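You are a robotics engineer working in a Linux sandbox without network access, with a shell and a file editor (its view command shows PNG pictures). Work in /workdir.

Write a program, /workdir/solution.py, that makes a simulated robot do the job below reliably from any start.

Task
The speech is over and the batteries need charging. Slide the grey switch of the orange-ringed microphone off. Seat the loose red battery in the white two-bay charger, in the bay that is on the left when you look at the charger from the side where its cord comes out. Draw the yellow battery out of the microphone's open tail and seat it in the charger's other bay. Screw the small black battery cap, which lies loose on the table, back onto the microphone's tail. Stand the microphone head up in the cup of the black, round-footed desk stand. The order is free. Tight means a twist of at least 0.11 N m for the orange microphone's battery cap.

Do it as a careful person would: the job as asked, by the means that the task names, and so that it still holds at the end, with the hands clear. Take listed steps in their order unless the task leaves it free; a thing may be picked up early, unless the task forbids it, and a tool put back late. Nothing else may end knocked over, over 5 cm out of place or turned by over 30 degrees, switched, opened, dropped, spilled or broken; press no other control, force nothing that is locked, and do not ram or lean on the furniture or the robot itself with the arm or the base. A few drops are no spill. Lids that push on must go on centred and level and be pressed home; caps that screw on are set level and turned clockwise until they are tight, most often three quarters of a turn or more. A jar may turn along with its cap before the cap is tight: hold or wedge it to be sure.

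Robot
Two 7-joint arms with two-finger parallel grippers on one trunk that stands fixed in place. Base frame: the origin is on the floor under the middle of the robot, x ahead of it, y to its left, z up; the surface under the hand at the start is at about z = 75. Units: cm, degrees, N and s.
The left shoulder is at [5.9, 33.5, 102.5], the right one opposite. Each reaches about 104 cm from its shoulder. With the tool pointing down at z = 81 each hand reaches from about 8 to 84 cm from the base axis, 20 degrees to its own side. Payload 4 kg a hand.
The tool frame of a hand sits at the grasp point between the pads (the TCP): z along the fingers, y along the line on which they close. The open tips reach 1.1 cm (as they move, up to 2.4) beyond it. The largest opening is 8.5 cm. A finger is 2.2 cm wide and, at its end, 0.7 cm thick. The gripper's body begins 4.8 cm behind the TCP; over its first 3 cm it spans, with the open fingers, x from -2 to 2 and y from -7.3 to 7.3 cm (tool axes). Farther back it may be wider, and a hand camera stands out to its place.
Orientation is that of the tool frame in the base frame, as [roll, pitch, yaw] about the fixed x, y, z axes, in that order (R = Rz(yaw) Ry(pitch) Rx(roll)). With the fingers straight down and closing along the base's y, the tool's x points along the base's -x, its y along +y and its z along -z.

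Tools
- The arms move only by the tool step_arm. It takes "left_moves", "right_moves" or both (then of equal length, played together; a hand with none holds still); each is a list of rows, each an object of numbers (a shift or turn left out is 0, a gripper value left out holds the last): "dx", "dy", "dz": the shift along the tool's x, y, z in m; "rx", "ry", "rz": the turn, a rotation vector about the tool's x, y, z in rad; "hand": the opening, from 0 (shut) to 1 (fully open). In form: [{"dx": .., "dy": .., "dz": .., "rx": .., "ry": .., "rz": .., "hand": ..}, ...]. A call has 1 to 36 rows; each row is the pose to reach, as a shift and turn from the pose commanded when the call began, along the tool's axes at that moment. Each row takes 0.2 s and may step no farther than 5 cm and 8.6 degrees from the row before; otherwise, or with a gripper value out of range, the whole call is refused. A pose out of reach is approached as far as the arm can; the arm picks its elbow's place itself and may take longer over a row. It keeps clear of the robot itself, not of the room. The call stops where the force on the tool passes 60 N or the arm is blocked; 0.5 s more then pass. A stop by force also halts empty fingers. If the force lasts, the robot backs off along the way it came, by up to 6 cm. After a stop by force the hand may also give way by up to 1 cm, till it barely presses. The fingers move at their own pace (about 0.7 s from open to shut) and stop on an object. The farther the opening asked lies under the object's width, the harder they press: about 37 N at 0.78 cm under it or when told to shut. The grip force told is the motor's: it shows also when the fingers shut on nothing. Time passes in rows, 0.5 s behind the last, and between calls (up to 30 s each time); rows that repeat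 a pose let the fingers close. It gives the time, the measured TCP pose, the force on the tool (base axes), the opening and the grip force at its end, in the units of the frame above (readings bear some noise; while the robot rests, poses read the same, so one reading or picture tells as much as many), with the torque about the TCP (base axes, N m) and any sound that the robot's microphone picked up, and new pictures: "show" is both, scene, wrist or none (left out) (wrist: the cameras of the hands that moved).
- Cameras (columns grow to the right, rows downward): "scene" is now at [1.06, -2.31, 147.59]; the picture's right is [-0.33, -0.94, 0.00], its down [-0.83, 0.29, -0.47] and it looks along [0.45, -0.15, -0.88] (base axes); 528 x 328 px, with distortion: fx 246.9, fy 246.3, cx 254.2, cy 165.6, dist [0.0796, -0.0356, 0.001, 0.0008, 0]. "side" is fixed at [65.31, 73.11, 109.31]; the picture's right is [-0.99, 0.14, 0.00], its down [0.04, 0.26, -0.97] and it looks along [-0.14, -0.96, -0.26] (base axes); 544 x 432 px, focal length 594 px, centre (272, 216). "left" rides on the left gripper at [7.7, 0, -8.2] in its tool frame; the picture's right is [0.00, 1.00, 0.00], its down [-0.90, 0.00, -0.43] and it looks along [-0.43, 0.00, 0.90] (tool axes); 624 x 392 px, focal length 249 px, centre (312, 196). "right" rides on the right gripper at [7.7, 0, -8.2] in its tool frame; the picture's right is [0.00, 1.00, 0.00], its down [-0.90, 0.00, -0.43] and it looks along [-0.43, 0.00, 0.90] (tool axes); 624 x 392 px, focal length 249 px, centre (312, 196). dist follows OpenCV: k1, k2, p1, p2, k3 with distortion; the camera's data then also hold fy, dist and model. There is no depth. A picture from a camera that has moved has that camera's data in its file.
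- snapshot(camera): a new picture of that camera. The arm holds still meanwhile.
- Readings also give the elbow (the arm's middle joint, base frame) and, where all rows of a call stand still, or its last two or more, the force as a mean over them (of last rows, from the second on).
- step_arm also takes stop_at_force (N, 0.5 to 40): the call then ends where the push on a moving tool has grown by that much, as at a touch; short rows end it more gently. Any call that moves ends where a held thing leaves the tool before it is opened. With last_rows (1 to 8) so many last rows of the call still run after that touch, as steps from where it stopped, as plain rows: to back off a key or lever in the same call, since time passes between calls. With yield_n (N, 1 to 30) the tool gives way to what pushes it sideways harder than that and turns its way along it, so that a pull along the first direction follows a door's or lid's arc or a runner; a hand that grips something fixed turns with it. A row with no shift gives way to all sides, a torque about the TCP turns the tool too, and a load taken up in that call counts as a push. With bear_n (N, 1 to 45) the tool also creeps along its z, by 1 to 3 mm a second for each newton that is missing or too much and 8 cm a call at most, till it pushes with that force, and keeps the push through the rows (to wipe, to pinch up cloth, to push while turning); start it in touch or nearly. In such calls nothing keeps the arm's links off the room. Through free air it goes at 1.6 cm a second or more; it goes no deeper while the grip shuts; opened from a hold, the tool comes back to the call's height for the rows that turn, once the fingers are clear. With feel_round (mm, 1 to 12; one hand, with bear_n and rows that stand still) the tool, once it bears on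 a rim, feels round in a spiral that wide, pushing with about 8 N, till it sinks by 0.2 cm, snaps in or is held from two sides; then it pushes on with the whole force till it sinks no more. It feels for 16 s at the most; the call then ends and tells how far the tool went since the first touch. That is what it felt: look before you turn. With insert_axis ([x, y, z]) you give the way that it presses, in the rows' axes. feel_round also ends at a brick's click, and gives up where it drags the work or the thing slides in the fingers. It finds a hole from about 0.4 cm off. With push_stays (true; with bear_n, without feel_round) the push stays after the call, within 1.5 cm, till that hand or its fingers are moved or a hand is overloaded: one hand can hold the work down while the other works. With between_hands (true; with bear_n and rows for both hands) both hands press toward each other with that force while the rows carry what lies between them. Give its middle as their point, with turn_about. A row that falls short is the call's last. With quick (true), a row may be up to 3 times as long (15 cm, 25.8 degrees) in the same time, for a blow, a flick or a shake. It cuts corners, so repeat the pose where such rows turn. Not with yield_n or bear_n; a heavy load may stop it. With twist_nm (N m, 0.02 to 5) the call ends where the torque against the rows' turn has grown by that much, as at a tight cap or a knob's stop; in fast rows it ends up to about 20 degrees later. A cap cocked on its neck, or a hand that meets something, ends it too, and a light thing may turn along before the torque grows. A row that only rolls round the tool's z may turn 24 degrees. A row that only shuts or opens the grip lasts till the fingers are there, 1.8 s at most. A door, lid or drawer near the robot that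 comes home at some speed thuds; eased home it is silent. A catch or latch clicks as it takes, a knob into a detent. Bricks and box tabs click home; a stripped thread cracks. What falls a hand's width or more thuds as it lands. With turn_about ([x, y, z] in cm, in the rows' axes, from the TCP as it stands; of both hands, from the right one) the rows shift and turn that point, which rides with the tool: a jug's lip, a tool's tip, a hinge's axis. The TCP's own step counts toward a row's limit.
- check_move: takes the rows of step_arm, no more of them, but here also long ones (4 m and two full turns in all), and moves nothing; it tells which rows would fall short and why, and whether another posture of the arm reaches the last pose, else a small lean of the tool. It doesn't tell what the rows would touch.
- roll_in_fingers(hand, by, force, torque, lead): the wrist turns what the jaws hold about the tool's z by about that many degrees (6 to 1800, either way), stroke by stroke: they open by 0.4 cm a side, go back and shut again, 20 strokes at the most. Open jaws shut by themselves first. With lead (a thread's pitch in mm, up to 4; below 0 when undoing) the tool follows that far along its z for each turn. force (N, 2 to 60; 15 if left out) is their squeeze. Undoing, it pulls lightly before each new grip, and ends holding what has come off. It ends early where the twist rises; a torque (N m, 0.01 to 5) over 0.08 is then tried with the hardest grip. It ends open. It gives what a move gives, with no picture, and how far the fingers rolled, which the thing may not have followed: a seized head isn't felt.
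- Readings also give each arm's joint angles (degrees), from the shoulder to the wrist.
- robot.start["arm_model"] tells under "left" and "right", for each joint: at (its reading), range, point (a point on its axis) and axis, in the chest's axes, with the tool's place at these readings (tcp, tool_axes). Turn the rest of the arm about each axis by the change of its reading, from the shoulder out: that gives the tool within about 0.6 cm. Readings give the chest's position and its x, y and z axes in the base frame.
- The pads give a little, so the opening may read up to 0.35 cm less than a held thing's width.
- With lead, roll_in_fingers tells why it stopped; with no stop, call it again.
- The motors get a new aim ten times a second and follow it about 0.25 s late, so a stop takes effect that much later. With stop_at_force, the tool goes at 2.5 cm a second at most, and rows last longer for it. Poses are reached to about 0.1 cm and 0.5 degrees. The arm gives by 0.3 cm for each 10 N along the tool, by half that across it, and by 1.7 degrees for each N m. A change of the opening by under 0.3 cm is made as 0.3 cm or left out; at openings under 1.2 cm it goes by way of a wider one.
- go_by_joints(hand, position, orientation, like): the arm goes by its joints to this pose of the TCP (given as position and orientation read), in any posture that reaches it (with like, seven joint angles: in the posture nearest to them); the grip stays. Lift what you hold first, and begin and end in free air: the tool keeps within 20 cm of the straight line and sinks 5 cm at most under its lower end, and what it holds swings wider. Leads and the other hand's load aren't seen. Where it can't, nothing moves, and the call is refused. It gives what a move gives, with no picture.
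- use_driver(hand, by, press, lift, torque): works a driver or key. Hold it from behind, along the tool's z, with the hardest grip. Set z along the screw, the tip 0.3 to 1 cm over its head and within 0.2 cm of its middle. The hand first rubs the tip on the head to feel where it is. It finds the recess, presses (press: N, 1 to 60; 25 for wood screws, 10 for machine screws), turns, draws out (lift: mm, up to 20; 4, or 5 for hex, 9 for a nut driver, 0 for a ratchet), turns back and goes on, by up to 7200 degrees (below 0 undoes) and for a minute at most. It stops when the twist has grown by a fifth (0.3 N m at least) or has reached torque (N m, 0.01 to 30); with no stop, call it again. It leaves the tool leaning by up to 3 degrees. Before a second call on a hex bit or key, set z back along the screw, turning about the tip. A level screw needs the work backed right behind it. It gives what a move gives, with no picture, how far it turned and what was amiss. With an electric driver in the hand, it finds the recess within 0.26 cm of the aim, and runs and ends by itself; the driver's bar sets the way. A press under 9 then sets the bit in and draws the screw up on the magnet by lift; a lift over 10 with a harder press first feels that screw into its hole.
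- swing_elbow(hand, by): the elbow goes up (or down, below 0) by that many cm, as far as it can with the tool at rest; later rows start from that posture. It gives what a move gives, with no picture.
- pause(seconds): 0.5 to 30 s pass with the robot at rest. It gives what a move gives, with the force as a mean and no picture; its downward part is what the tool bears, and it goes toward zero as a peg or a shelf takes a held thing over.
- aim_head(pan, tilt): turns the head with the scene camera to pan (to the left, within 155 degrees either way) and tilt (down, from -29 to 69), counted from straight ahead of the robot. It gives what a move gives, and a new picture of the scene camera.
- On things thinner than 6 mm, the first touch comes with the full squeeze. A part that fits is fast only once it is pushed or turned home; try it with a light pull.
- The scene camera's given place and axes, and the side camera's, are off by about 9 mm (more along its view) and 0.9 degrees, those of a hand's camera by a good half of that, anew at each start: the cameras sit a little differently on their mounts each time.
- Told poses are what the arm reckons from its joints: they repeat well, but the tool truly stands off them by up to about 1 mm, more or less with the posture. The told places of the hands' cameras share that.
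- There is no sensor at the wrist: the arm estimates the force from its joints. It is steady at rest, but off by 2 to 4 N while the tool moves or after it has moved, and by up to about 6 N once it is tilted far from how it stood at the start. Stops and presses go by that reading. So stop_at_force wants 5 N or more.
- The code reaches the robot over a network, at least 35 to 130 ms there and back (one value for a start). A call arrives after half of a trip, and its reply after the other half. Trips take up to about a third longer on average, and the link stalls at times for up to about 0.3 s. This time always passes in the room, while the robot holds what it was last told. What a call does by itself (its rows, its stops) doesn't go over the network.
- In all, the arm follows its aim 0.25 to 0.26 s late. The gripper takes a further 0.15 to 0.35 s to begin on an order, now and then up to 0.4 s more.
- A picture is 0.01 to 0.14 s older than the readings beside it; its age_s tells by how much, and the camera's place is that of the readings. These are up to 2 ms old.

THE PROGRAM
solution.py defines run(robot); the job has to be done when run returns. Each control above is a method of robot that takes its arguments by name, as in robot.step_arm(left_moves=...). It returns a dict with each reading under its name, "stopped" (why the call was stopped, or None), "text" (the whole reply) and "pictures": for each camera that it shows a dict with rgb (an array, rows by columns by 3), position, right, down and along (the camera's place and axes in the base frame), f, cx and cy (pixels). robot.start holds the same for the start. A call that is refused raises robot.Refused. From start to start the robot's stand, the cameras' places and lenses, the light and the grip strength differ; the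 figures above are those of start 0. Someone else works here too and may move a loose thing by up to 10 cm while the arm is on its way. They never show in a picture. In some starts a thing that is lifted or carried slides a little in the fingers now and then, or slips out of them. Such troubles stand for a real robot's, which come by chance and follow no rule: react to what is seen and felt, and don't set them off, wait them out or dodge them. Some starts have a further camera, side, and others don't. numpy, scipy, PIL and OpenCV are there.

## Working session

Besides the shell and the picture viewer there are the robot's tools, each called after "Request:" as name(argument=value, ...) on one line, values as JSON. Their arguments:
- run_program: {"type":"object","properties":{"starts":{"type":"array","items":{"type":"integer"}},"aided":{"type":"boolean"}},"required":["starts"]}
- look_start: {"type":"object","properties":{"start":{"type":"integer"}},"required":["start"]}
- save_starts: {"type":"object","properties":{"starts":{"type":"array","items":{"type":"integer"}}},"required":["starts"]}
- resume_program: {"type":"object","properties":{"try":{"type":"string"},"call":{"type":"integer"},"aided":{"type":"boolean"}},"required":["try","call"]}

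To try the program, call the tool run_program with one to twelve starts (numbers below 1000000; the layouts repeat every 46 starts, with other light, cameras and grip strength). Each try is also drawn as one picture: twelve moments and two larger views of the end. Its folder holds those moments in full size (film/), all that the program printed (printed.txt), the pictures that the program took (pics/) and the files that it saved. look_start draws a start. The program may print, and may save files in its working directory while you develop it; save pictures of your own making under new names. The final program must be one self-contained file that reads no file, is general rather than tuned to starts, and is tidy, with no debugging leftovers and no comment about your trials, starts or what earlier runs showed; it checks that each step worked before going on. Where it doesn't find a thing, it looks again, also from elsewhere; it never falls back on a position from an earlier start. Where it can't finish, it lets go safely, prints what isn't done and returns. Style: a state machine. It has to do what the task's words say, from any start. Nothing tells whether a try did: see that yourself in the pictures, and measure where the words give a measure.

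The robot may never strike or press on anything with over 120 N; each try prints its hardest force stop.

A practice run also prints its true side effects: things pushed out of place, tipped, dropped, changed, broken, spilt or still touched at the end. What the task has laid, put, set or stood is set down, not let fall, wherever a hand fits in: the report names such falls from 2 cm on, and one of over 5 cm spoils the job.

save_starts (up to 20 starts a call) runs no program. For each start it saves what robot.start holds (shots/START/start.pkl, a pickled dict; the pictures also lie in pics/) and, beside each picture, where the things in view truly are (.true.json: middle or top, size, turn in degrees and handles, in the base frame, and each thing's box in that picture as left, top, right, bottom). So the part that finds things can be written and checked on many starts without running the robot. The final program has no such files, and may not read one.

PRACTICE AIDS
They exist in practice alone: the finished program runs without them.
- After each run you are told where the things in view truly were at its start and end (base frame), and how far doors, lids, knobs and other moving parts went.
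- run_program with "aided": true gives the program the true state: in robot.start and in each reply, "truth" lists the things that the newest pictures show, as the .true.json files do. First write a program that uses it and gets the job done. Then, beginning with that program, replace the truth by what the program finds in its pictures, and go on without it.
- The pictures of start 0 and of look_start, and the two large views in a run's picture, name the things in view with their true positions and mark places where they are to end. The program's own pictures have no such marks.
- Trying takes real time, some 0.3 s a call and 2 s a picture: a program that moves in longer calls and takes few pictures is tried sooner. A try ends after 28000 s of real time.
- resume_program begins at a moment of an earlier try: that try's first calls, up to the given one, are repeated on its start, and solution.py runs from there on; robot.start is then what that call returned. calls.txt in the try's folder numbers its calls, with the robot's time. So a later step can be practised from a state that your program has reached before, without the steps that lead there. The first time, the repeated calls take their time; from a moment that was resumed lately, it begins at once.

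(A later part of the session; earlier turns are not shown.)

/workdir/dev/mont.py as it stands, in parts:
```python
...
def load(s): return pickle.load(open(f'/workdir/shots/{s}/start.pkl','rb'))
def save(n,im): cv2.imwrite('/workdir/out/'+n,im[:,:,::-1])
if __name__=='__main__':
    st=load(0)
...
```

View /workdir/out/a.png

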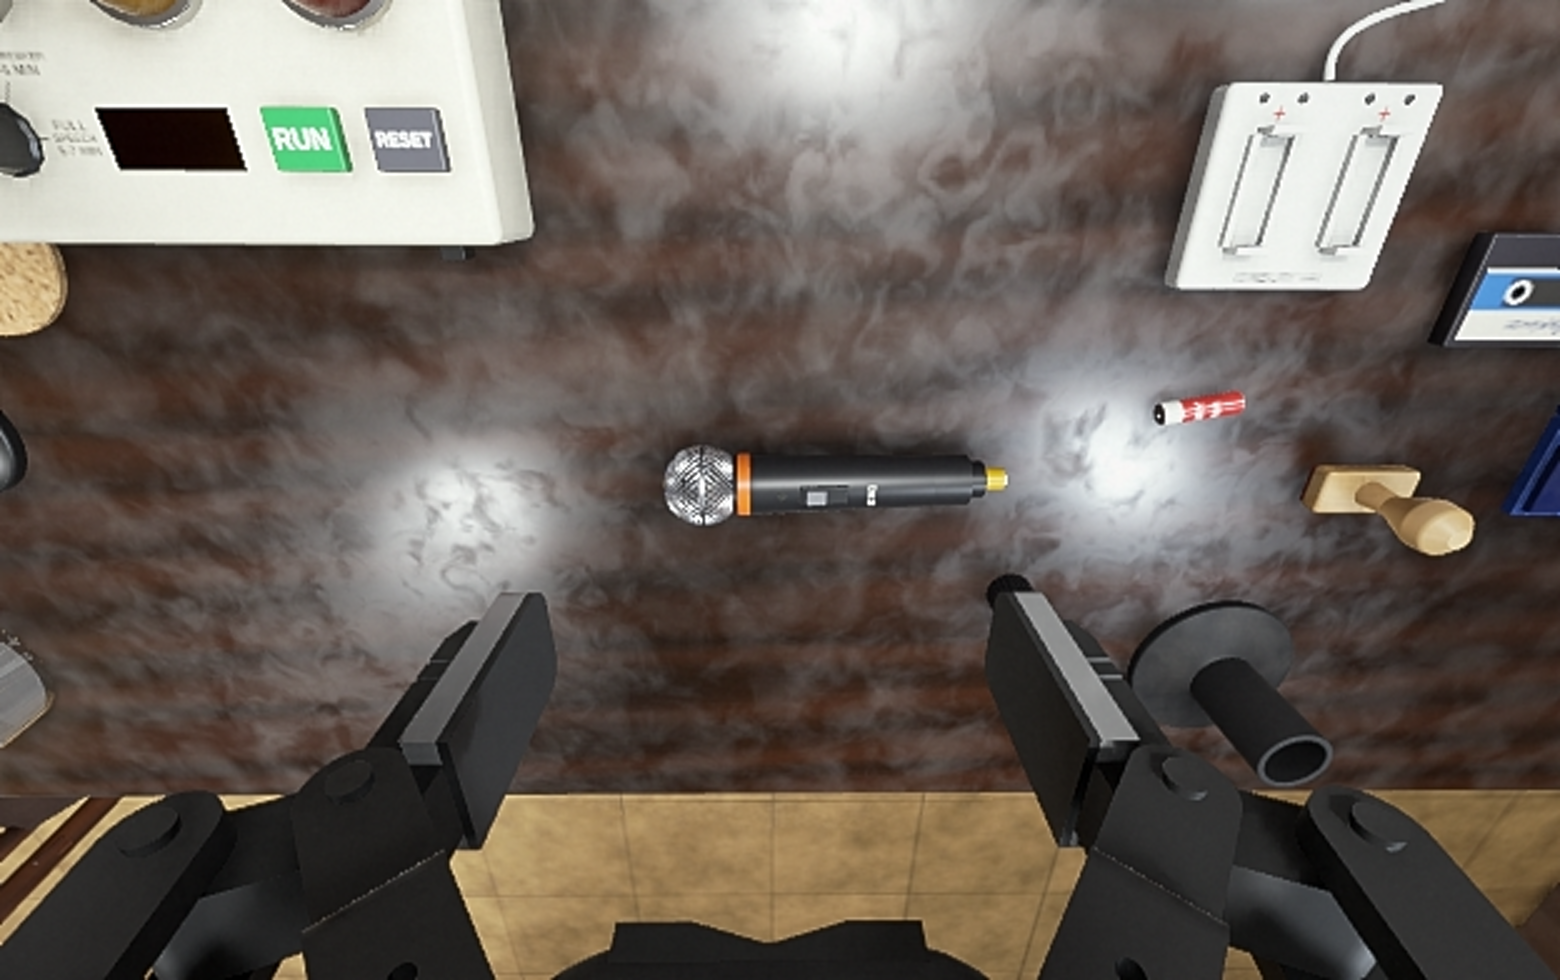

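View /workdir/out/b.png

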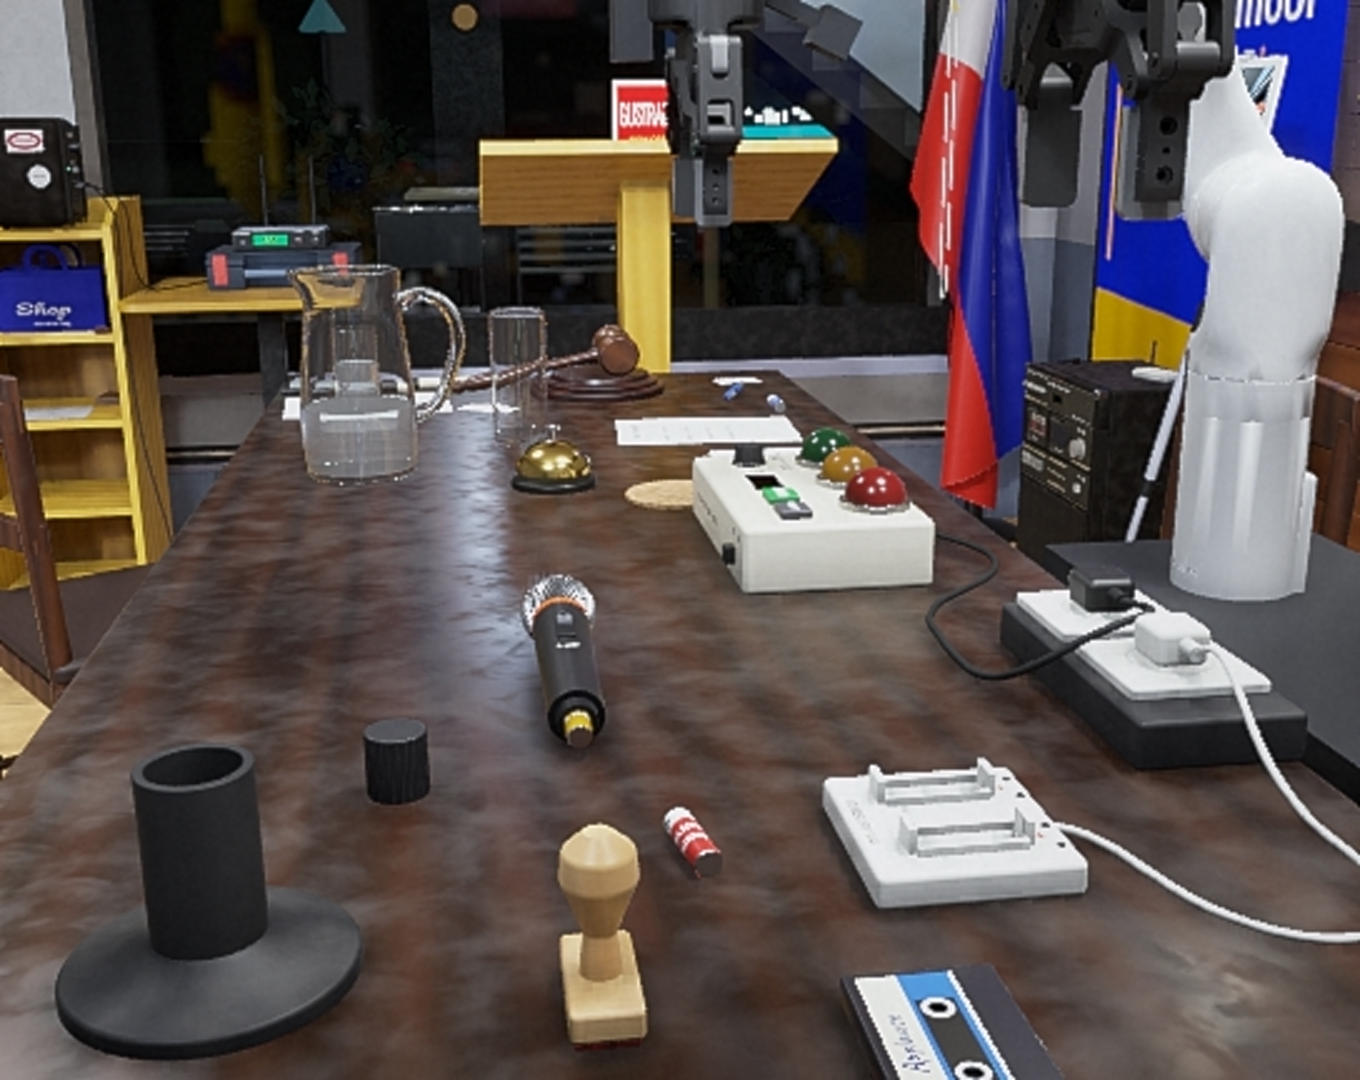

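View /workdir/out/c.png

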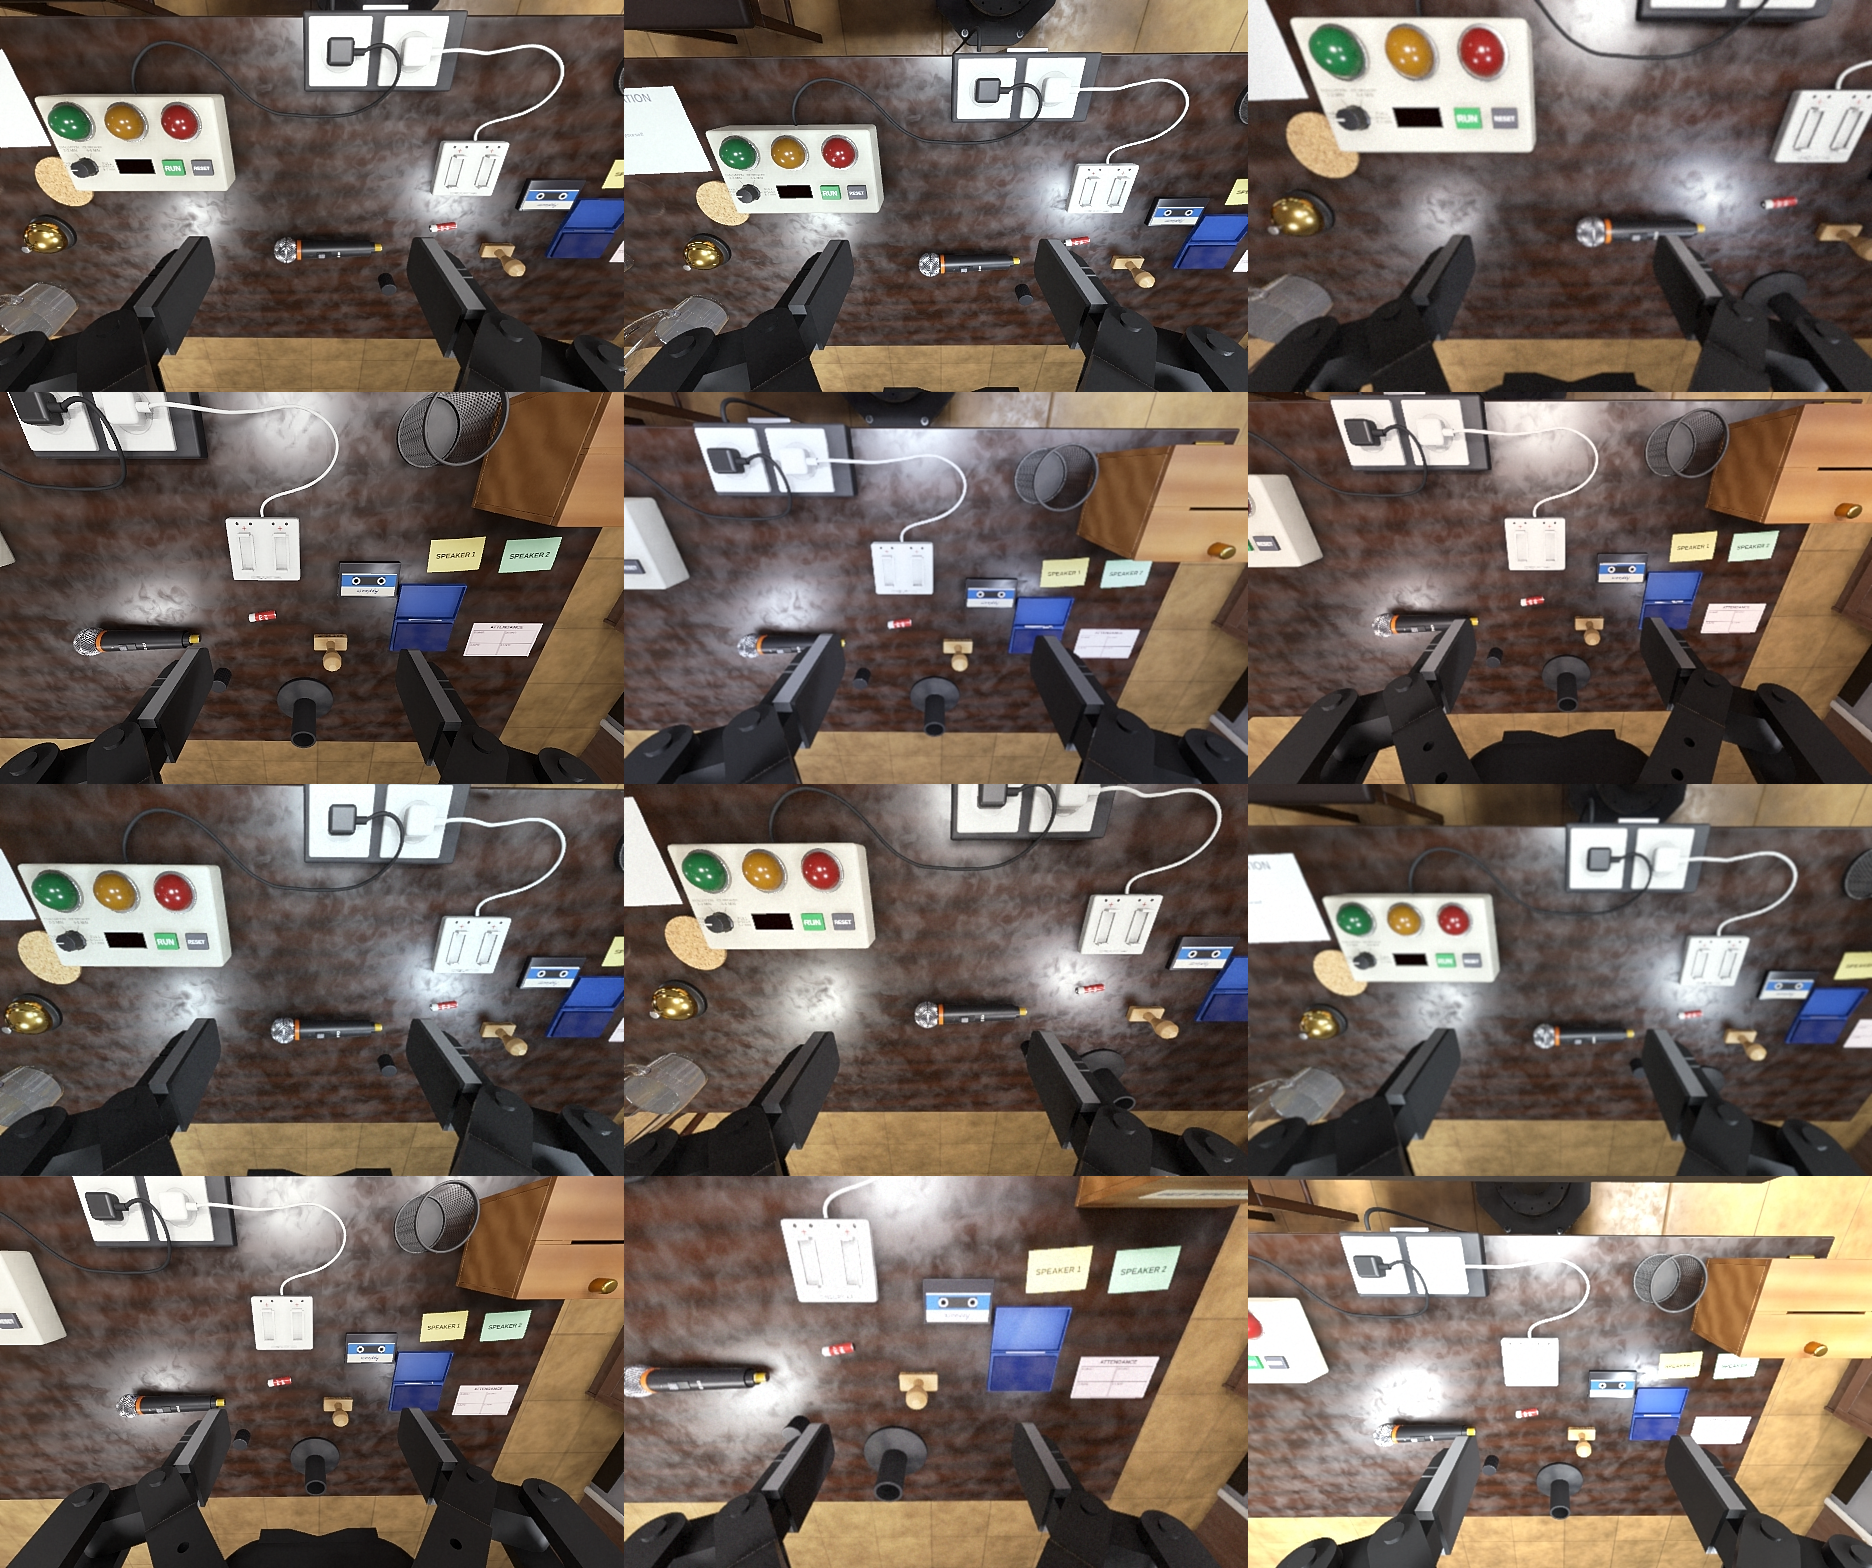

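```bash
cd /workdir; python3 - <<'E'
import json,glob
seen={}
for f in glob.glob('shots/*/pics/*.true.json'):
    s=int(f.split('/')[1])
    for t in json.load(open(f))['things']:
        if s%5==0 and s<30 or t['name'] not in seen:
            seen.setdefault(t['name'],(s,t))
for n,(s,t) in seen.items(): print(s,t)
E
```

```text
3 {'name': 'orange microphone switch', 'centre': [65.0, -11.9, 79.3], 'handles': [[65.0, -11.9, 79.3]], 'moves': 'slides', 'axis': [0.0, -1.0, 0.05], 'now': 1.0, 'shut_open': [0.0, 1.0], 'box': [184, 337, 194, 344]}
3 {'name': 'rechargeable cell', 'centre': [60.4, 12.5, 75.7], 'size': [1.4, 1.4, 5.0], 'yaw': -170.0, 'tilt': 90, 'foot_top_z': [74.9, 76.5], 'box': [317, 308, 347, 325]}
3 {'name': 'right charger bay', 'top': [48.0, 16.7, 76.8], 'size': [1.7, 5.2], 'yaw': 90.0}
3 {'name': 'left charger bay', 'top': [48.0, 11.3, 76.8], 'size': [1.7, 5.2], 'yaw': 90.0}
3 {'name': 'orange-ringed microphone', 'centre': [65.0, -11.3, 77.1], 'size': [5.0, 5.0, 20.5], 'yaw': -90.0, 'tilt': 93, 'foot_top_z': [74.1, 80.1], 'box': [115, 331, 269, 386]}
3 {'name': 'cup of the desk stand', 'top': [82.0, 20.0, 77.0], 'size': [3.9, 3.9], 'yaw': 180.0}
3 {'name': 'reset key', 'centre': [46.0, -31.2, 80.8], 'handles': [[46.0, -31.2, 81.2]], 'moves': 'slides', 'axis': [0.0, 0.0, -1.0], 'now': -0.0, 'shut_open': [0.0, 0.2], 'box': [7, 293, 32, 307]}
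3 {'name': 'start and stop key', 'centre': [46.0, -35.8, 80.8], 'handles': [[46.0, -35.8, 81.2]], 'moves': 'slides', 'axis': [0.0, 0.0, -1.0], 'now': -0.0, 'shut_open': [0.0, 0.2]}
3 {'name': 'timer power switch', 'centre': [50.9, -31.6, 77.5], 'handles': [[51.0, -31.6, 77.5]], 'moves': 'slides', 'axis': [0.0, 1.0, 0.0], 'now': 0.0, 'shut_open': [0.0, 1.2], 'box': [16, 330, 27, 343]}
3 {'name': 'timer cord', 'centre': [34.0, -19.9, 76.5], 'corners': [[35.3, -41.0, 77.0], [36.9, -4.2, 77.3], [30.2, -2.8, 80.8], [30.0, -39.7, 75.5]], 'top_z': 80.8, 'box': [42, 239, 190, 303]}
3 {'name': 'speech timer', 'centre': [43.0, -41.0, 79.3], 'size': [26.0, 15.0, 8.6], 'yaw': 90.0, 'tilt': 0, 'foot_top_z': [75.0, 83.6], 'box': [0, 267, 50, 354]}
3 {'name': 'timer plug', 'centre': [30.0, -10.0, 79.2], 'size': [3.4, 3.6, 4.3], 'yaw': 180.0, 'tilt': 0, 'foot_top_z': [77.0, 81.3], 'box': [129, 241, 158, 259]}
3 {'name': 'speech length dial', 'centre': [46.0, -49.8, 81.4], 'handles': [[46.0, -49.8, 81.6]], 'moves': 'turns', 'axis': [0.0, 0.0, -1.0], 'pivot': [46.0, -49.8, 80.5], 'now': 0.0, 'shut_open': [0.0, 180.0]}
3 {'name': 'cell charger', 'centre': [48.0, 14.0, 76.5], 'size': [11.0, 10.0, 3.1], 'yaw': 90.0, 'tilt': 0, 'foot_top_z': [75.0, 78.1], 'box': [263, 265, 344, 305]}
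3 {'name': 'charger cord', 'centre': [33.2, 16.3, 76.5], 'corners': [[30.0, 3.0, 80.3], [42.8, 14.0, 75.9], [34.0, 24.9, 75.2], [29.0, 19.4, 75.2]], 'top_z': 81.1, 'box': [209, 233, 320, 272]}
56 {'name': 'applause cassette', 'centre': [48.2, 26.0, 75.6], 'size': [10.0, 1.2, 6.4], 'yaw': -90.0, 'tilt': 90, 'foot_top_z': [75.0, 76.2], 'box': [335, 394, 419, 432]}
56 {'name': 'rubber stamp', 'centre': [61.0, 20.0, 78.8], 'size': [6.2, 3.0, 7.7], 'yaw': -90.0, 'tilt': 0, 'foot_top_z': [75.0, 82.7], 'handles': [[61.0, 20.0, 81.1]], 'box': [223, 342, 259, 432]}
54 {'name': 'pen pot', 'centre': [32.0, 37.0, 79.9], 'size': [8.0, 8.0, 9.8], 'yaw': 180.0, 'tilt': 0, 'foot_top_z': [75.0, 84.8], 'box': [525, 418, 544, 432]}
54 {'name': 'ink pad lid', 'centre': [57.4, 42.0, 75.5], 'handles': [[53.9, 42.0, 76.0]], 'moves': 'turns', 'axis': [0.0, -1.0, 0.0], 'pivot': [61.0, 42.0, 75.8], 'now': 175.0, 'shut_open': [0.0, 175.0]}
39 {'name': 'charger plug', 'centre': [30.0, -5.0, 79.2], 'size': [3.4, 3.6, 4.3], 'yaw': 180.0, 'tilt': 0, 'foot_top_z': [77.0, 81.3], 'box': [519, 321, 544, 351]}
5 {'name': 'ink pad', 'centre': [59.6, 37.0, 75.7], 'size': [7.0, 10.8, 1.4], 'yaw': -180.0, 'tilt': 0, 'foot_top_z': [75.0, 76.4], 'box': [5, 407, 86, 432]}
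5 {'name': 'voting card', 'centre': [44.0, 40.0, 75.2], 'corners': [[41.6, 35.6, 75.0], [47.0, 36.0, 75.0], [46.4, 44.4, 75.0], [41.0, 44.0, 75.0]], 'top_z': 75.3, 'own_corners': [[47.0, 36.0, 75.0], [46.4, 44.4, 75.0], [41.0, 44.0, 75.0], [41.6, 35.6, 75.0]], 'lies_open': 1.0}
17 {'name': 'ballot box lid', 'centre': [40.1, 50.0, 89.5], 'handles': [[44.8, 50.0, 90.9]], 'moves': 'turns', 'axis': [0.0, -1.0, 0.0], 'pivot': [33.4, 50.0, 89.0], 'now': -0.0, 'shut_open': [0.0, 105.0], 'box': [404, 167, 521, 190]}
```

```bash
cd /workdir; cat > dev/lib0.py <<'E'
import numpy as np, cv2, pickle
from scipy.spatial.transform import Rotation as Rot
def rpy(o): return Rot.from_euler('xyz',o,degrees=True).as_matrix()
def rot(axis,deg):
    a=np.array(axis,float); return Rot.from_rotvec(a/np.linalg.norm(a)*np.radians(deg)).as_matrix()
def frame(z,x):
    z=np.array(z,float); z/=np.linalg.norm(z); x=np.array(x,float); x=x-z*(x@z); x/=np.linalg.norm(x)
    return np.column_stack([x,np.cross(z,x),z])
DOWN=frame([0,0,-1],[-1,0,0])
class B:
    def __init__(s,robot):
        s.r=robot; s.st=dict(robot.start); s.n=0; s.log=[]
    def up(s,rep):
        s.st.update(rep); return rep
    def pose(s,h): return np.array(s.st[h+'_position']),rpy(s.st[h+'_orientation'])
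    def rows(s,h,p,R,hand=None,step=3.5,ang=7.5,n=None):
        p0,R0=s.pose(h); d=R0.T@(np.array(p)-p0); rv=Rot.from_matrix(R0.T@R).as_rotvec()
        n=n or int(max(1,np.ceil(np.linalg.norm(d)/step),np.ceil(np.degrees(np.linalg.norm(rv))/ang)))
        out=[]
        for i in range(1,n+1):
            f=i/n; r=dict(zip(('dx','dy','dz','rx','ry','rz'),map(float,[*(d*f/100),*(rv*f)])))
            if hand is not None: r['hand']=hand
            out.append(r)
        return out
    def move(s,h,p,R=None,hand=None,step=3.5,ang=7.5,n=None,**kw):
        if R is None: R=s.pose(h)[1]
        rep=s.up(s.r.step_arm(**{h+'_moves':s.rows(h,p,R,hand,step,ang,n)},**kw))
        p1,R1=s.pose(h)
        print('move',h,np.round(p,2),'err',np.round(p1-p,2),round(np.degrees(Rot.from_matrix(R1.T@R).magnitude()),2),'F',s.st[h+'_wrist_force'],'w',s.st[h+'_grip_width'],s.st[h+'_joint angles'],rep['stopped'])
        return rep
    def grip(s,h,w):
        rep=s.up(s.r.step_arm(**{h+'_moves':[{'hand':w/8.5}]}))
        print('grip',h,w,s.st[h+'_grip_width'],s.st[h+'_gripper_force']); return rep
    def snap(s,c,tag=''):
        rep=s.up(s.r.snapshot(camera=c)); pic=rep['pictures'][c]
        pickle.dump({'pic':pic,'st':{k:v for k,v in s.st.items() if k!='pictures'}},open(f'snap_{s.n:03d}_{c}_{tag}.pkl','wb')); s.n+=1
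        return pic
    def view(s,h,target,R,dist,**kw):
        along=R@np.array([-.43,0,.903]); cam=np.array(target)-along*dist
        return s.move(h,cam-R@np.array([7.7,0,-8.2]),R,**kw)
E
cat > solution.py <<'E'
import sys,os; sys.path.insert(0,'/workdir/dev')
exec(open('/workdir/dev/lib0.py').read())
def run(robot):
    print(os.getcwd()); print([a for a in dir(robot) if not a.startswith('_')])
    b=B(robot)
    r=b.move('left',[43,9,88],DOWN); print(r['text']); print({k:v for k,v in r.items() if k not in('text',)})
    b.snap('left','chg')
    b.move('left',[44,9,82],DOWN); b.snap('left','chg_close')
    for w in (6,4,2.8,1.4,0):
        b.grip('left',w); b.snap('left',f'fing{w}')
    b.grip('left',8.5)
    b.move('left',[44,9,90],DOWN)
    R=rot([0,0,1],-90)@DOWN
    print(robot.check_move(left_moves=b.rows('left',[44,9,90],R,n=1)))
    print(robot.check_move(left_moves=b.rows('left',[44,9,90],R.T@DOWN@DOWN.T@DOWN,n=1)))
    print(robot.check_move(left_moves=b.rows('left',[95,9,90],DOWN,n=1)))
    b.move('left',[44,9,90],R)
    b.move('left',[43,7,82],R); b.snap('left','chg_side')
    b.move('left',[43,2,82],R); b.snap('left','chg_side2')
    b.move('left',[50,7,92],R)
    b.move('left',[56,7,82],rot([0,0,1],-20)@DOWN); b.snap('left','red')
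    b.move('left',[56,3,90],R)
    b.move('left',[60,-8,82],R); b.snap('left','tail')
    R2=rot([1,0,0],-30)@R
    b.move('left',[60,-8,82],R2); b.snap('left','tail2')
    b.move('left',[69,-4,83],R2); b.snap('left','cap')
    b.move('left',[69,-4,95],R2)
    b.move('left',[77,15,92],rot([0,1,0],-30)@DOWN); b.snap('left','stand')
    b.move('left',[50,25,100],DOWN)
    b.move('right',[60,-16,84],DOWN); b.snap('right','mic')
    b.move('right',[60,-16,82.5],rot([0,1,0],-35)@DOWN); b.snap('right','mic2')
    b.move('right',[60,-7,81],rot([0,1,0],-35)@DOWN); b.snap('right','mic3')
    b.move('right',[55,-20,100],DOWN)
    b.snap('scene')
E
```

```text
(no output)
```

Request:
run_program(starts=[0], aided=true)

```text
start 0: the program ran to its end; ended at 44 s after 46 calls; force stops 0; side effects: none; picture: runs/004_start0/film.png
truly, at the start (base frame, cm): orange microphone switch middle [60.0, -16.9, 79.3], slid to 1.0 (shut 0.0, open 1.0); rechargeable cell middle [55.4, 7.5, 75.7], turned -170.0 degrees; right charger bay top [43.0, 11.7, 76.8], turned 90.0 degrees; rechargeable cell middle [60.0, -7.0, 76.6], turned -90.0 degrees; left charger bay top [43.0, 6.3, 76.8], turned 90.0 degrees; orange-ringed microphone middle [60.0, -16.3, 77.1], turned -90.0 degrees; cup of the desk stand top [77.0, 15.0, 77.0], turned 180.0 degrees; reset key middle [41.0, -36.2, 80.8], slid to -0.0 (shut 0.0, open 0.2); timer power switch middle [45.9, -36.6, 77.5], slid to 0.0 (shut 0.0, open 1.2); cell charger middle [43.0, 9.0, 76.5], turned 90.0 degrees; applause cassette middle [48.2, 26.0, 75.6], turned -90.0 degrees; start and stop key middle [41.0, -40.8, 80.8], slid to -0.0 (shut 0.0, open 0.2); pen pot middle [27.0, 32.0, 79.9], turned 180.0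 degrees; charger cord middle [28.2, 11.3, 76.5]; rubber stamp middle [61.0, 20.0, 78.8], turned -90.0 degrees; timer plug middle [25.0, -15.0, 79.2], turned 180.0 degrees
truly, at the end (base frame, cm): orange microphone switch middle [60.0, -16.9, 79.3], slid to 1.0 (shut 0.0, open 1.0); rechargeable cell middle [55.4, 7.5, 75.7], turned -170.0 degrees; right charger bay top [43.0, 11.7, 76.8], turned 90.0 degrees; rechargeable cell middle [60.0, -7.0, 76.6], turned -90.0 degrees; left charger bay top [43.0, 6.3, 76.8], turned 90.0 degrees; orange-ringed microphone middle [60.0, -16.3, 77.1], turned -90.0 degrees; cup of the desk stand top [77.0, 15.0, 77.0], turned 180.0 degrees; applause cassette middle [48.2, 26.0, 75.6], turned -90.0 degrees; rubber stamp middle [61.0, 20.0, 78.8], turned -90.0 degrees; ink pad lid middle [52.4, 37.0, 75.5], turned to 175.0 degrees (shut 0.0, open 175.0); reset key middle [41.0, -36.2, 80.8], slid to -0.0 (shut 0.0, open 0.2); ink pad middle [59.6, 37.0, 75.7], turned 180.0 degrees; timer power switch middle [45.9, -36.6, 77.5], slid to 0.0 (shut 0.0, open 1.2); voting card middle [44.0, 40.0, 75.2], its own corners [[47.1, 35.9, 75.0], [46.5, 44.4, 75.0], [41.0, 44.0, 75.0], [41.6, 35.6, 75.0]], 100% lying open; cell charger middle [43.0, 9.0, 76.5], turned 90.0 degrees; start and stop key middle [41.0, -40.8, 80.8], slid to -0.0 (shut 0.0, open 0.2)
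truly, parts that move: orange microphone switch slides from 0 (shut) to 10 (open) mm: 10 at the start, 10 to 10 on the way, 10 at the end; reset key slides from 0 (shut) to 2 (open) mm: -0 at the start, -0 to -0 on the way, -0 at the end; timer power switch slides from 0 (shut) to 12 (open) mm: 0 at the start, 0 to 0 on the way, 0 at the end; start and stop key slides from 0 (shut) to 2 (open) mm: -0 at the start, -0 to -0 on the way, -0 at the end; ink pad lid turns from 0 (shut) to 175 (open) degrees: 175 at the start, 175 to 175 on the way, 175 at the end
re': [41.0, -36.2, 80.8], 'handles': [[41.0, -36.2, 81.2]], 'moves': 'slides', 'axis': [0.0, 0.0, -1.0], 'now': -0.0, 'shut_open': [0.0, 0.2]}, {'name': "orange microphone's battery cap", 'centre': [70.0, -2.0, 76.8], 'size': [3.3, 3.3, 3.6], 'yaw': 180.0, 'tilt': 0, 'foot_top_z': [75.0, 78.6]}, {'name': 'timer plug', 'centre': [25.0, -15.0, 79.2], 'size': [3.4, 3.6, 4.3], 'yaw': 180.0, 'tilt': 0, 'foot_top_z': [77.0, 81.3]}], 'pictures': {}}
move left [44  9 90] err [0.04 0.01 0.06] 0.33 F [-0.8, 0.8, -0.6] w 8.48 [-6.6, 78.3, -108.4, 97.3, 75.7, 106.0, 175.2] None
move left [43  7 82] err [-0.13 -0.01 -0.12] 0.37 F [0.2, 0.8, 0.2] w 8.48 [-4.6, 82.9, -98.9, 101.6, 81.1, 97.4, 172.0] None
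move left [43  2 82] err [ 0.08 -0.02  0.07] 0.46 F [-0.8, 2.0, -0.8] w 8.48 [2.3, 82.6, -97.8, 94.8, 81.7, 97.4, 172.0] None
move left [50  7 92] err [-4.06 -2.84 -5.82] 0.33 F [0.4, 0.5, -0.5] w 8.48 [3.7, 91.5, -117.7, 91.2, 90.9, 117.4, 175.8] None
move left [56  7 82] err [-0.06  0.1   0.01] 0.32 F [-1.3, 0.7, -0.5] w 8.48 [-3.9, 82.3, -95.0, 77.2, 83.5, 96.5, 125.7] None
move left [56  3 90] err [-0.04  1.19 -2.33] 20.5 F [-0.6, 1.3, 1.1] w 8.48 [2.7, 84.4, -109.4, 70.3, 91.1, 110.1, 175.7] None
move left [60 -8 82] err [-4.03 12.19  5.51] 20.6 F [-0.4, 1.4, 1.1] w 8.48 [2.7, 84.5, -109.2, 70.4, 91.2, 109.9, 175.6] None
move left [60 -8 82] err [-3.99 12.11  5.49] 36.18 F [-0.9, 0.3, 0.8] w 8.48 [3.3, 85.6, -111.3, 70.3, 93.0, 111.4, 175.6] None
move left [69 -4 83] err [-12.99   8.12   4.48] 36.18 F [-0.6, 0.5, 0.8] w 8.48 [3.3, 85.6, -111.3, 70.3, 93.0, 111.4, 175.6] None
move left [69 -4 95] err [-12.99   8.12  -7.51] 36.18 F [-0.7, 0.6, 0.8] w 8.48 [3.2, 85.6, -111.3, 70.3, 93.0, 111.4, 175.6] None
move left [77 15 92] err [-0.03  0.08  0.02] 0.56 F [0.3, 1.0, -0.1] w 8.48 [-10.4, 78.4, -98.6, 68.5, 107.9, 86.3, 121.6] None
move left [ 50  25 100] err [0.06 0.15 0.07] 0.51 F [0.7, -0.2, 1.3] w 8.48 [-31.3, 58.5, -100.3, 87.6, 58.9, 99.9, 118.3] None
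move right [ 60 -16  84] err [ 0.05 -0.03  0.06] 0.0 F [-0.2, -0.5, 0.5] w 8.51 [-2.4, 52.3, -39.5, 75.7, 34.1, 63.8, 139.0] None
move right [ 60.  -16.   82.5] err [-0.02  0.02 -0.03] 0.14 F [-0.6, -0.3, 1.7] w 8.51 [49.6, 41.7, 35.7, 116.0, 59.2, -8.5, 91.0] None
move right [60 -7 81] err [ 0.05 -0.03 -0.1 ] 0.22 F [0.0, -0.5, 0.4] w 8.51 [51.5, 44.5, 23.9, 106.9, 56.8, 5.1, 86.2] None
move right [ 55 -20 100] err [-0.19  0.02  0.03] 0.79 F [-0.2, 0.2, 0.7] w 8.51 [-2.4, 31.3, -28.8, 76.8, 14.7, 74.9, 153.6] None
```

```bash
cd /workdir; ls runs/004_start0 runs/004_start0/pics | head -90; cut -c1-700 runs/004_start0/printed.txt | head -60; cat runs/004_start0/calls.txt | head -20
```

```text
runs/004_start0:
calls.txt
film
film.png
pics
printed.txt
snap_000_left_chg.pkl
snap_001_left_chg_close.pkl
snap_002_left_fing6.pkl
snap_003_left_fing4.pkl
snap_004_left_fing2.8.pkl
snap_005_left_fing1.4.pkl
snap_006_left_fing0.pkl
snap_007_left_chg_side.pkl
snap_008_left_chg_side2.pkl
snap_009_left_red.pkl
snap_010_left_tail.pkl
snap_011_left_tail2.pkl
snap_012_left_cap.pkl
snap_013_left_stand.pkl
snap_014_right_mic.pkl
snap_015_right_mic2.pkl
snap_016_right_mic3.pkl
snap_017_scene_.pkl
solution.py

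runs/004_start0/pics:
000_left.json
000_left.png
000_right.json
000_right.png
000_scene.json
000_scene.png
000_side.json
000_side.png
002_left.json
002_left.png
004_left.json
004_left.png
006_left.json
006_left.png
009_left.json
009_left.png
011_left.json
011_left.png
013_left.json
013_left.png
015_left.json
015_left.png
025_left.json
025_left.png
027_left.json
027_left.png
031_left.json
031_left.png
034_left.json
034_left.png
036_left.json
036_left.png
038_left.json
038_left.png
042_left.json
042_left.png
046_right.json
046_right.png
049_right.json
049_right.png
051_right.json
051_right.png
053_scene.json
053_scene.png
/workdir/runs/004_start0
['Refused', 'start']
move left [43  9 88] err [-0.03 -0.01 -0.04] 0.17 F [-0.1, 2.0, 1.0] w 8.51 [10.6, 33.3, -33.3, 100.9, 22.3, 52.6, 126.8] None
clock: 2.1
left_position: [42.97, 8.99, 87.96]
left_orientation: [179.9, -0.1, 179.9]
left_wrist_force: [-0.1, 2.0, 1.0]
left_ft_torque: [-0.37, -0.01, 0.03]
left_grip_width: 8.51
left_gripper_force: 0.1
left_joint angles: [10.6, 33.3, -33.3, 100.9, 22.3, 52.6, 126.8]
left_elbow: [28.5, 29.5, 137.9]
right_position: [50.67, -19.56, 105.0]
right_orientation: [-180.0, 0.0, -180.0]
right_wrist_force: [0.6, -0.1, 0.2]
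right_ft_torque: [0.02, 0.13, -0.04]
right_grip_width: 8.51
right_gripper_force: 0.0
right_joint angles: [-12.5, 29.3, -49.0, 77.0, 21.9, 83.2, 144.7]
right_elbow: [25.49, -38.09, 139.39]
left joints allow a turn about the tool's z of: [90.0, -360.0]
chest position: [-0.01, 0.0, 102.47]
chest axes: [[1.0, 0.0, 0.0], [0.0, 1.0, 0.0], [0.0, 0.0, 1.0]]
head pan, tilt: [-19.1, 61.9]
{'stopped': None, 'clock': 2.1, 'left_position': [42.97, 8.99, 87.96], 'left_orientation': [179.9, -0.1, 179.9], 'left_wrist_force': [-0.1, 2.0, 1.0], 'left_ft_torque': [-0.37, -0.01, 0.03], 'left_grip_width': 8.51, 'left_gripper_force': 0.1, 'left_joint angles': [10.6, 33.3, -33.3, 100.9, 22.3, 52.6, 126.8], 'left_elbow': [28.5, 29.5, 137.9], 'right_position': [50.67, -19.56, 105.0], 'right_orientation': [-180.0, 0.0, -180.0], 'right_wrist_force': [0.6, -0.1, 0.2], 'right_ft_torque': [0.02, 0.13, -0.04], 'right_grip_width': 8.51, 'right_gripper_force': 0.0, 'right_joint angles': [-12.5, 29.3, -49.0, 77.0, 21.9, 83.2, 144.7], 'right_elbow': [25.49, -38.09, 139.39], "left joints allow a turn 
move left [44  9 82] err [-0.01 -0.04  0.05] 0.14 F [0.4, 0.5, 0.3] w 8.51 [12.5, 39.6, -30.0, 102.8, 26.8, 44.9, 124.0] None
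grip left 6 6.05 0.1
grip left 4 4.03 0.0
grip left 2.8 2.84 0.0
grip left 1.4 1.44 0.1
grip left 0 0.0 27.5
grip left 8.5 8.48 0.1
move left [44  9 90] err [-0.03 -0.02  0.03] 0.37 F [-0.5, 1.5, -0.2] w 8.48 [9.1, 32.5, -34.8, 98.0, 21.7, 56.2, 127.8] None
{'stopped': None, 'text': 'every row is in reach', 'every row is in reach': '', 'truth': [{'name': 'orange microphone switch', 'centre': [60.0, -16.9, 79.3], 'handles': [[60.0, -16.9, 79.3]], 'moves': 'slides', 'axis': [0.0, -1.0, 0.05], 'now': 1.0, 'shut_open': [0.0, 1.0]}, {'name': 'rechargeable cell', 'centre': [55.4, 7.5, 75.7], 'size': [1.4, 1.4, 5.0], 'yaw': -170.0, 'tilt': 90, 'foot_top_z': [74.9, 76.5]}, {'name': 'right charger bay', 'top': [43.0, 11.7, 76.8], 'size': [1.7, 5.2], 'yaw': 90.0}, {'name': 'rechargeable cell', 'centre': [60.0, -7.0, 76.6], 'size': [1.4, 1.4, 5.0], 'yaw': -90.0, 'tilt': 87, 'foot_top_z': [75.7, 77.4]}, {'name': 'left charger bay', 'top': [43.0, 6.3, 76.8]
{'stopped': None, 'text': 'left hand would fall short: row 1 (row 1: joint 4 at its end (1 is at the shoulder); short by 0.1 cm and 130.0 degrees; no clear posture reaches the last pose from here; it does with the tool turned by [15.0, 0.0, 0.0] degrees about the base axes)', 'left hand would fall short': 'row 1 (row 1: joint 4 at its end (1 is at the shoulder); short by 0.1 cm and 130.0 degrees; no clear posture reaches the last pose from here; it does with the tool turned by [15.0, 0.0, 0.0] degrees about the base axes)', 'truth': [{'name': 'orange microphone switch', 'centre': [60.0, -16.9, 79.3], 'handles': [[60.0, -16.9, 79.3]], 'moves': 'slides', 'axis': [0.0, -1.0, 0.05], 'now': 1.0, 
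{'stopped': None, 'text': 'left hand would fall short: row 1 (row 1: joint 4 at its end (1 is at the shoulder); short by 21.9 cm and 0.0 degrees; no clear posture reaches the last pose from here)', 'left hand would fall short': 'row 1 (row 1: joint 4 at its end (1 is at the shoulder); short by 21.9 cm and 0.0 degrees; no clear posture reaches the last pose from here)', 'truth': [{'name': 'orange microphone switch', 'centre': [60.0, -16.9, 79.3], 'handles': [[60.0, -16.9, 79.3]], 'moves': 'slides', 'axis': [0.0, -1.0, 0.05], 'now': 1.0, 'shut_open': [0.0, 1.0]}, {'name': 'rechargeable cell', 'centre': [55.4, 7.5, 75.7], 'size': [1.4, 1.4, 5.0], 'yaw': -170.0, 'tilt': 90, 'foot_top_z': [74.9, 
move left [44  9 90] err [0.04 0.01 0.06] 0.33 F [-0.8, 0.8, -0.6] w 8.48 [-6.6, 78.3, -108.4, 97.3, 75.7, 106.0, 175.2] None
move left [43  7 82] err [-0.13 -0.01 -0.12] 0.37 F [0.2, 0.8, 0.2] w 8.48 [-4.6, 82.9, -98.9, 101.6, 81.1, 97.4, 172.0] None
move left [43  2 82] err [ 0.08 -0.02  0.07] 0.46 F [-0.8, 2.0, -0.8] w 8.48 [2.3, 82.6, -97.8, 94.8, 81.7, 97.4, 172.0] None
move left [50  7 92] err [-4.06 -2.84 -5.82] 0.33 F [0.4, 0.5, -0.5] w 8.48 [3.7, 91.5, -117.7, 91.2, 90.9, 117.4, 175.8] None
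move left [56  7 82] err [-0.06  0.1   0.01] 0.32 F [-1.3, 0.7, -0.5] w 8.48 [-3.9, 82.3, -95.0, 77.2, 83.5, 96.5, 125.7] None
move left [56  3 90] err [-0.04  1.19 -2.33] 20.5 F [-0.6, 1.3, 1.1] w 8.48 [2.7, 84.4, -109.4, 70.3, 91.1, 110.1, 175.7] None
move left [60 -8 82] err [-4.03 12.19  5.51] 20.6 F [-0.4, 1.4, 1.1] w 8.48 [2.7, 84.5, -109.2, 70.4, 91.2, 109.9, 175.6] None
move left [60 -8 82] err [-3.99 12.11  5.49] 36.18 F [-0.9, 0.3, 0.8] w 8.48 [3.3, 85.6, -111.3, 70.3, 93.0, 111.4, 175.6] None
move left [69 -4 83] err [-12.99   8.12   4.48] 36.18 F [-0.6, 0.5, 0.8] w 8.48 [3.3, 85.6, -111.3, 70.3, 93.0, 111.4, 175.6] None
move left [69 -4 95] err [-12.99   8.12  -7.51] 36.18 F [-0.7, 0.6, 0.8] w 8.48 [3.2, 85.6, -111.3, 70.3, 93.0, 111.4, 175.6] None
move left [77 15 92] err [-0.03  0.08  0.02] 0.56 F [0.3, 1.0, -0.1] w 8.48 [-10.4, 78.4, -98.6, 68.5, 107.9, 86.3, 121.6] None
move left [ 50  25 100] err [0.06 0.15 0.07] 0.51 F [0.7, -0.2, 1.3] w 8.48 [-31.3, 58.5, -100.3, 87.6, 58.9, 99.9, 118.3] None
move right [ 60 -16  84] err [ 0.05 -0.03  0.06] 0.0 F [-0.2, -0.5, 0.5] w 8.51 [-2.4, 52.3, -39.5, 75.7, 34.1, 63.8, 139.0] None
move right [ 60.  -16.   82.5] err [-0.02  0.02 -0.03] 0.14 F [-0.6, -0.3, 1.7] w 8.51 [49.6, 41.7, 35.7, 116.0, 59.2, -8.5, 91.0] None
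move right [60 -7 81] err [ 0.05 -0.03 -0.1 ] 0.22 F [0.0, -0.5, 0.4] w 8.51 [51.5, 44.5, 23.9, 106.9, 56.8, 5.1, 86.2] None
move right [ 55 -20 100] err [-0.19  0.02  0.03] 0.79 F [-0.2, 0.2, 0.7] w 8.51 [-2.4, 31.3, -28.8, 76.8, 14.7, 74.9, 153.6] None
1 2.1 s step_arm
2 2.2 s snapshot
3 3.2 s step_arm
4 3.3 s snapshot
5 4.8 s step_arm
6 4.8 s snapshot
7 6.0 s step_arm
8 6.1 s snapshot
9 7.3 s step_arm
10 7.4 s snapshot
11 8.9 s step_arm
12 9.0 s snapshot
13 10.2 s step_arm
14 10.3 s snapshot
15 11.9 s step_arm
16 13.1 s step_arm
17 13.2 s check_move
18 13.3 s check_move
19 13.3 s check_move
20 16.8 s step_arm
```

```bash
cd /workdir; cat > dev/m.py <<'E'
#!/usr/bin/env python3
# montage: m.py out cols scale file[:x0,y0,x1,y1] ...
import sys,cv2,numpy as np,pickle
def rd(f):
    crop=None
    if ':' in f: f,c=f.split(':'); crop=list(map(int,c.split(',')))
    if f.endswith('.pkl'): im=pickle.load(open(f,'rb'))['pic']['rgb'][:,:,::-1]
    else: im=cv2.imread(f)
    if crop: im=im[crop[1]:crop[3],crop[0]:crop[2]]
    return np.ascontiguousarray(im),f.split('/')[-1]
def montage(ims,cols,names=None):
    h=max(i.shape[0] for i in ims); w=max(i.shape[1] for i in ims); rows=-(-len(ims)//cols)
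    M=np.zeros((rows*h,cols*w,3),np.uint8)
    for k,i in enumerate(ims):
        y,x=k//cols*h,k%cols*w; M[y:y+i.shape[0],x:x+i.shape[1]]=i
        if names: cv2.putText(M,names[k],(x+3,y+14),0,.45,(0,255,255),1)
    return M
if __name__=='__main__':
    out,cols,sc=sys.argv[1],int(sys.argv[2]),float(sys.argv[3])
    L=[rd(f) for f in sys.argv[4:]]
    cv2.imwrite('/workdir/out/'+out,montage([cv2.resize(i,None,fx=sc,fy=sc,interpolation=cv2.INTER_CUBIC if sc>1 else cv2.INTER_AREA) for i,_ in L],cols,[n for _,n in L]))
E
chmod +x dev/m.py; R=runs/004_start0; dev/m.py a.png 2 1.4 $R/snap_001* $R/snap_005* $R/snap_007* $R/snap_008* $R/snap_009* $R/snap_013*;  dev/m.py b.png 2 1.4 $R/snap_014* $R/snap_015* $R/snap_016* $R/snap_011*
```

```text
(no output)
```

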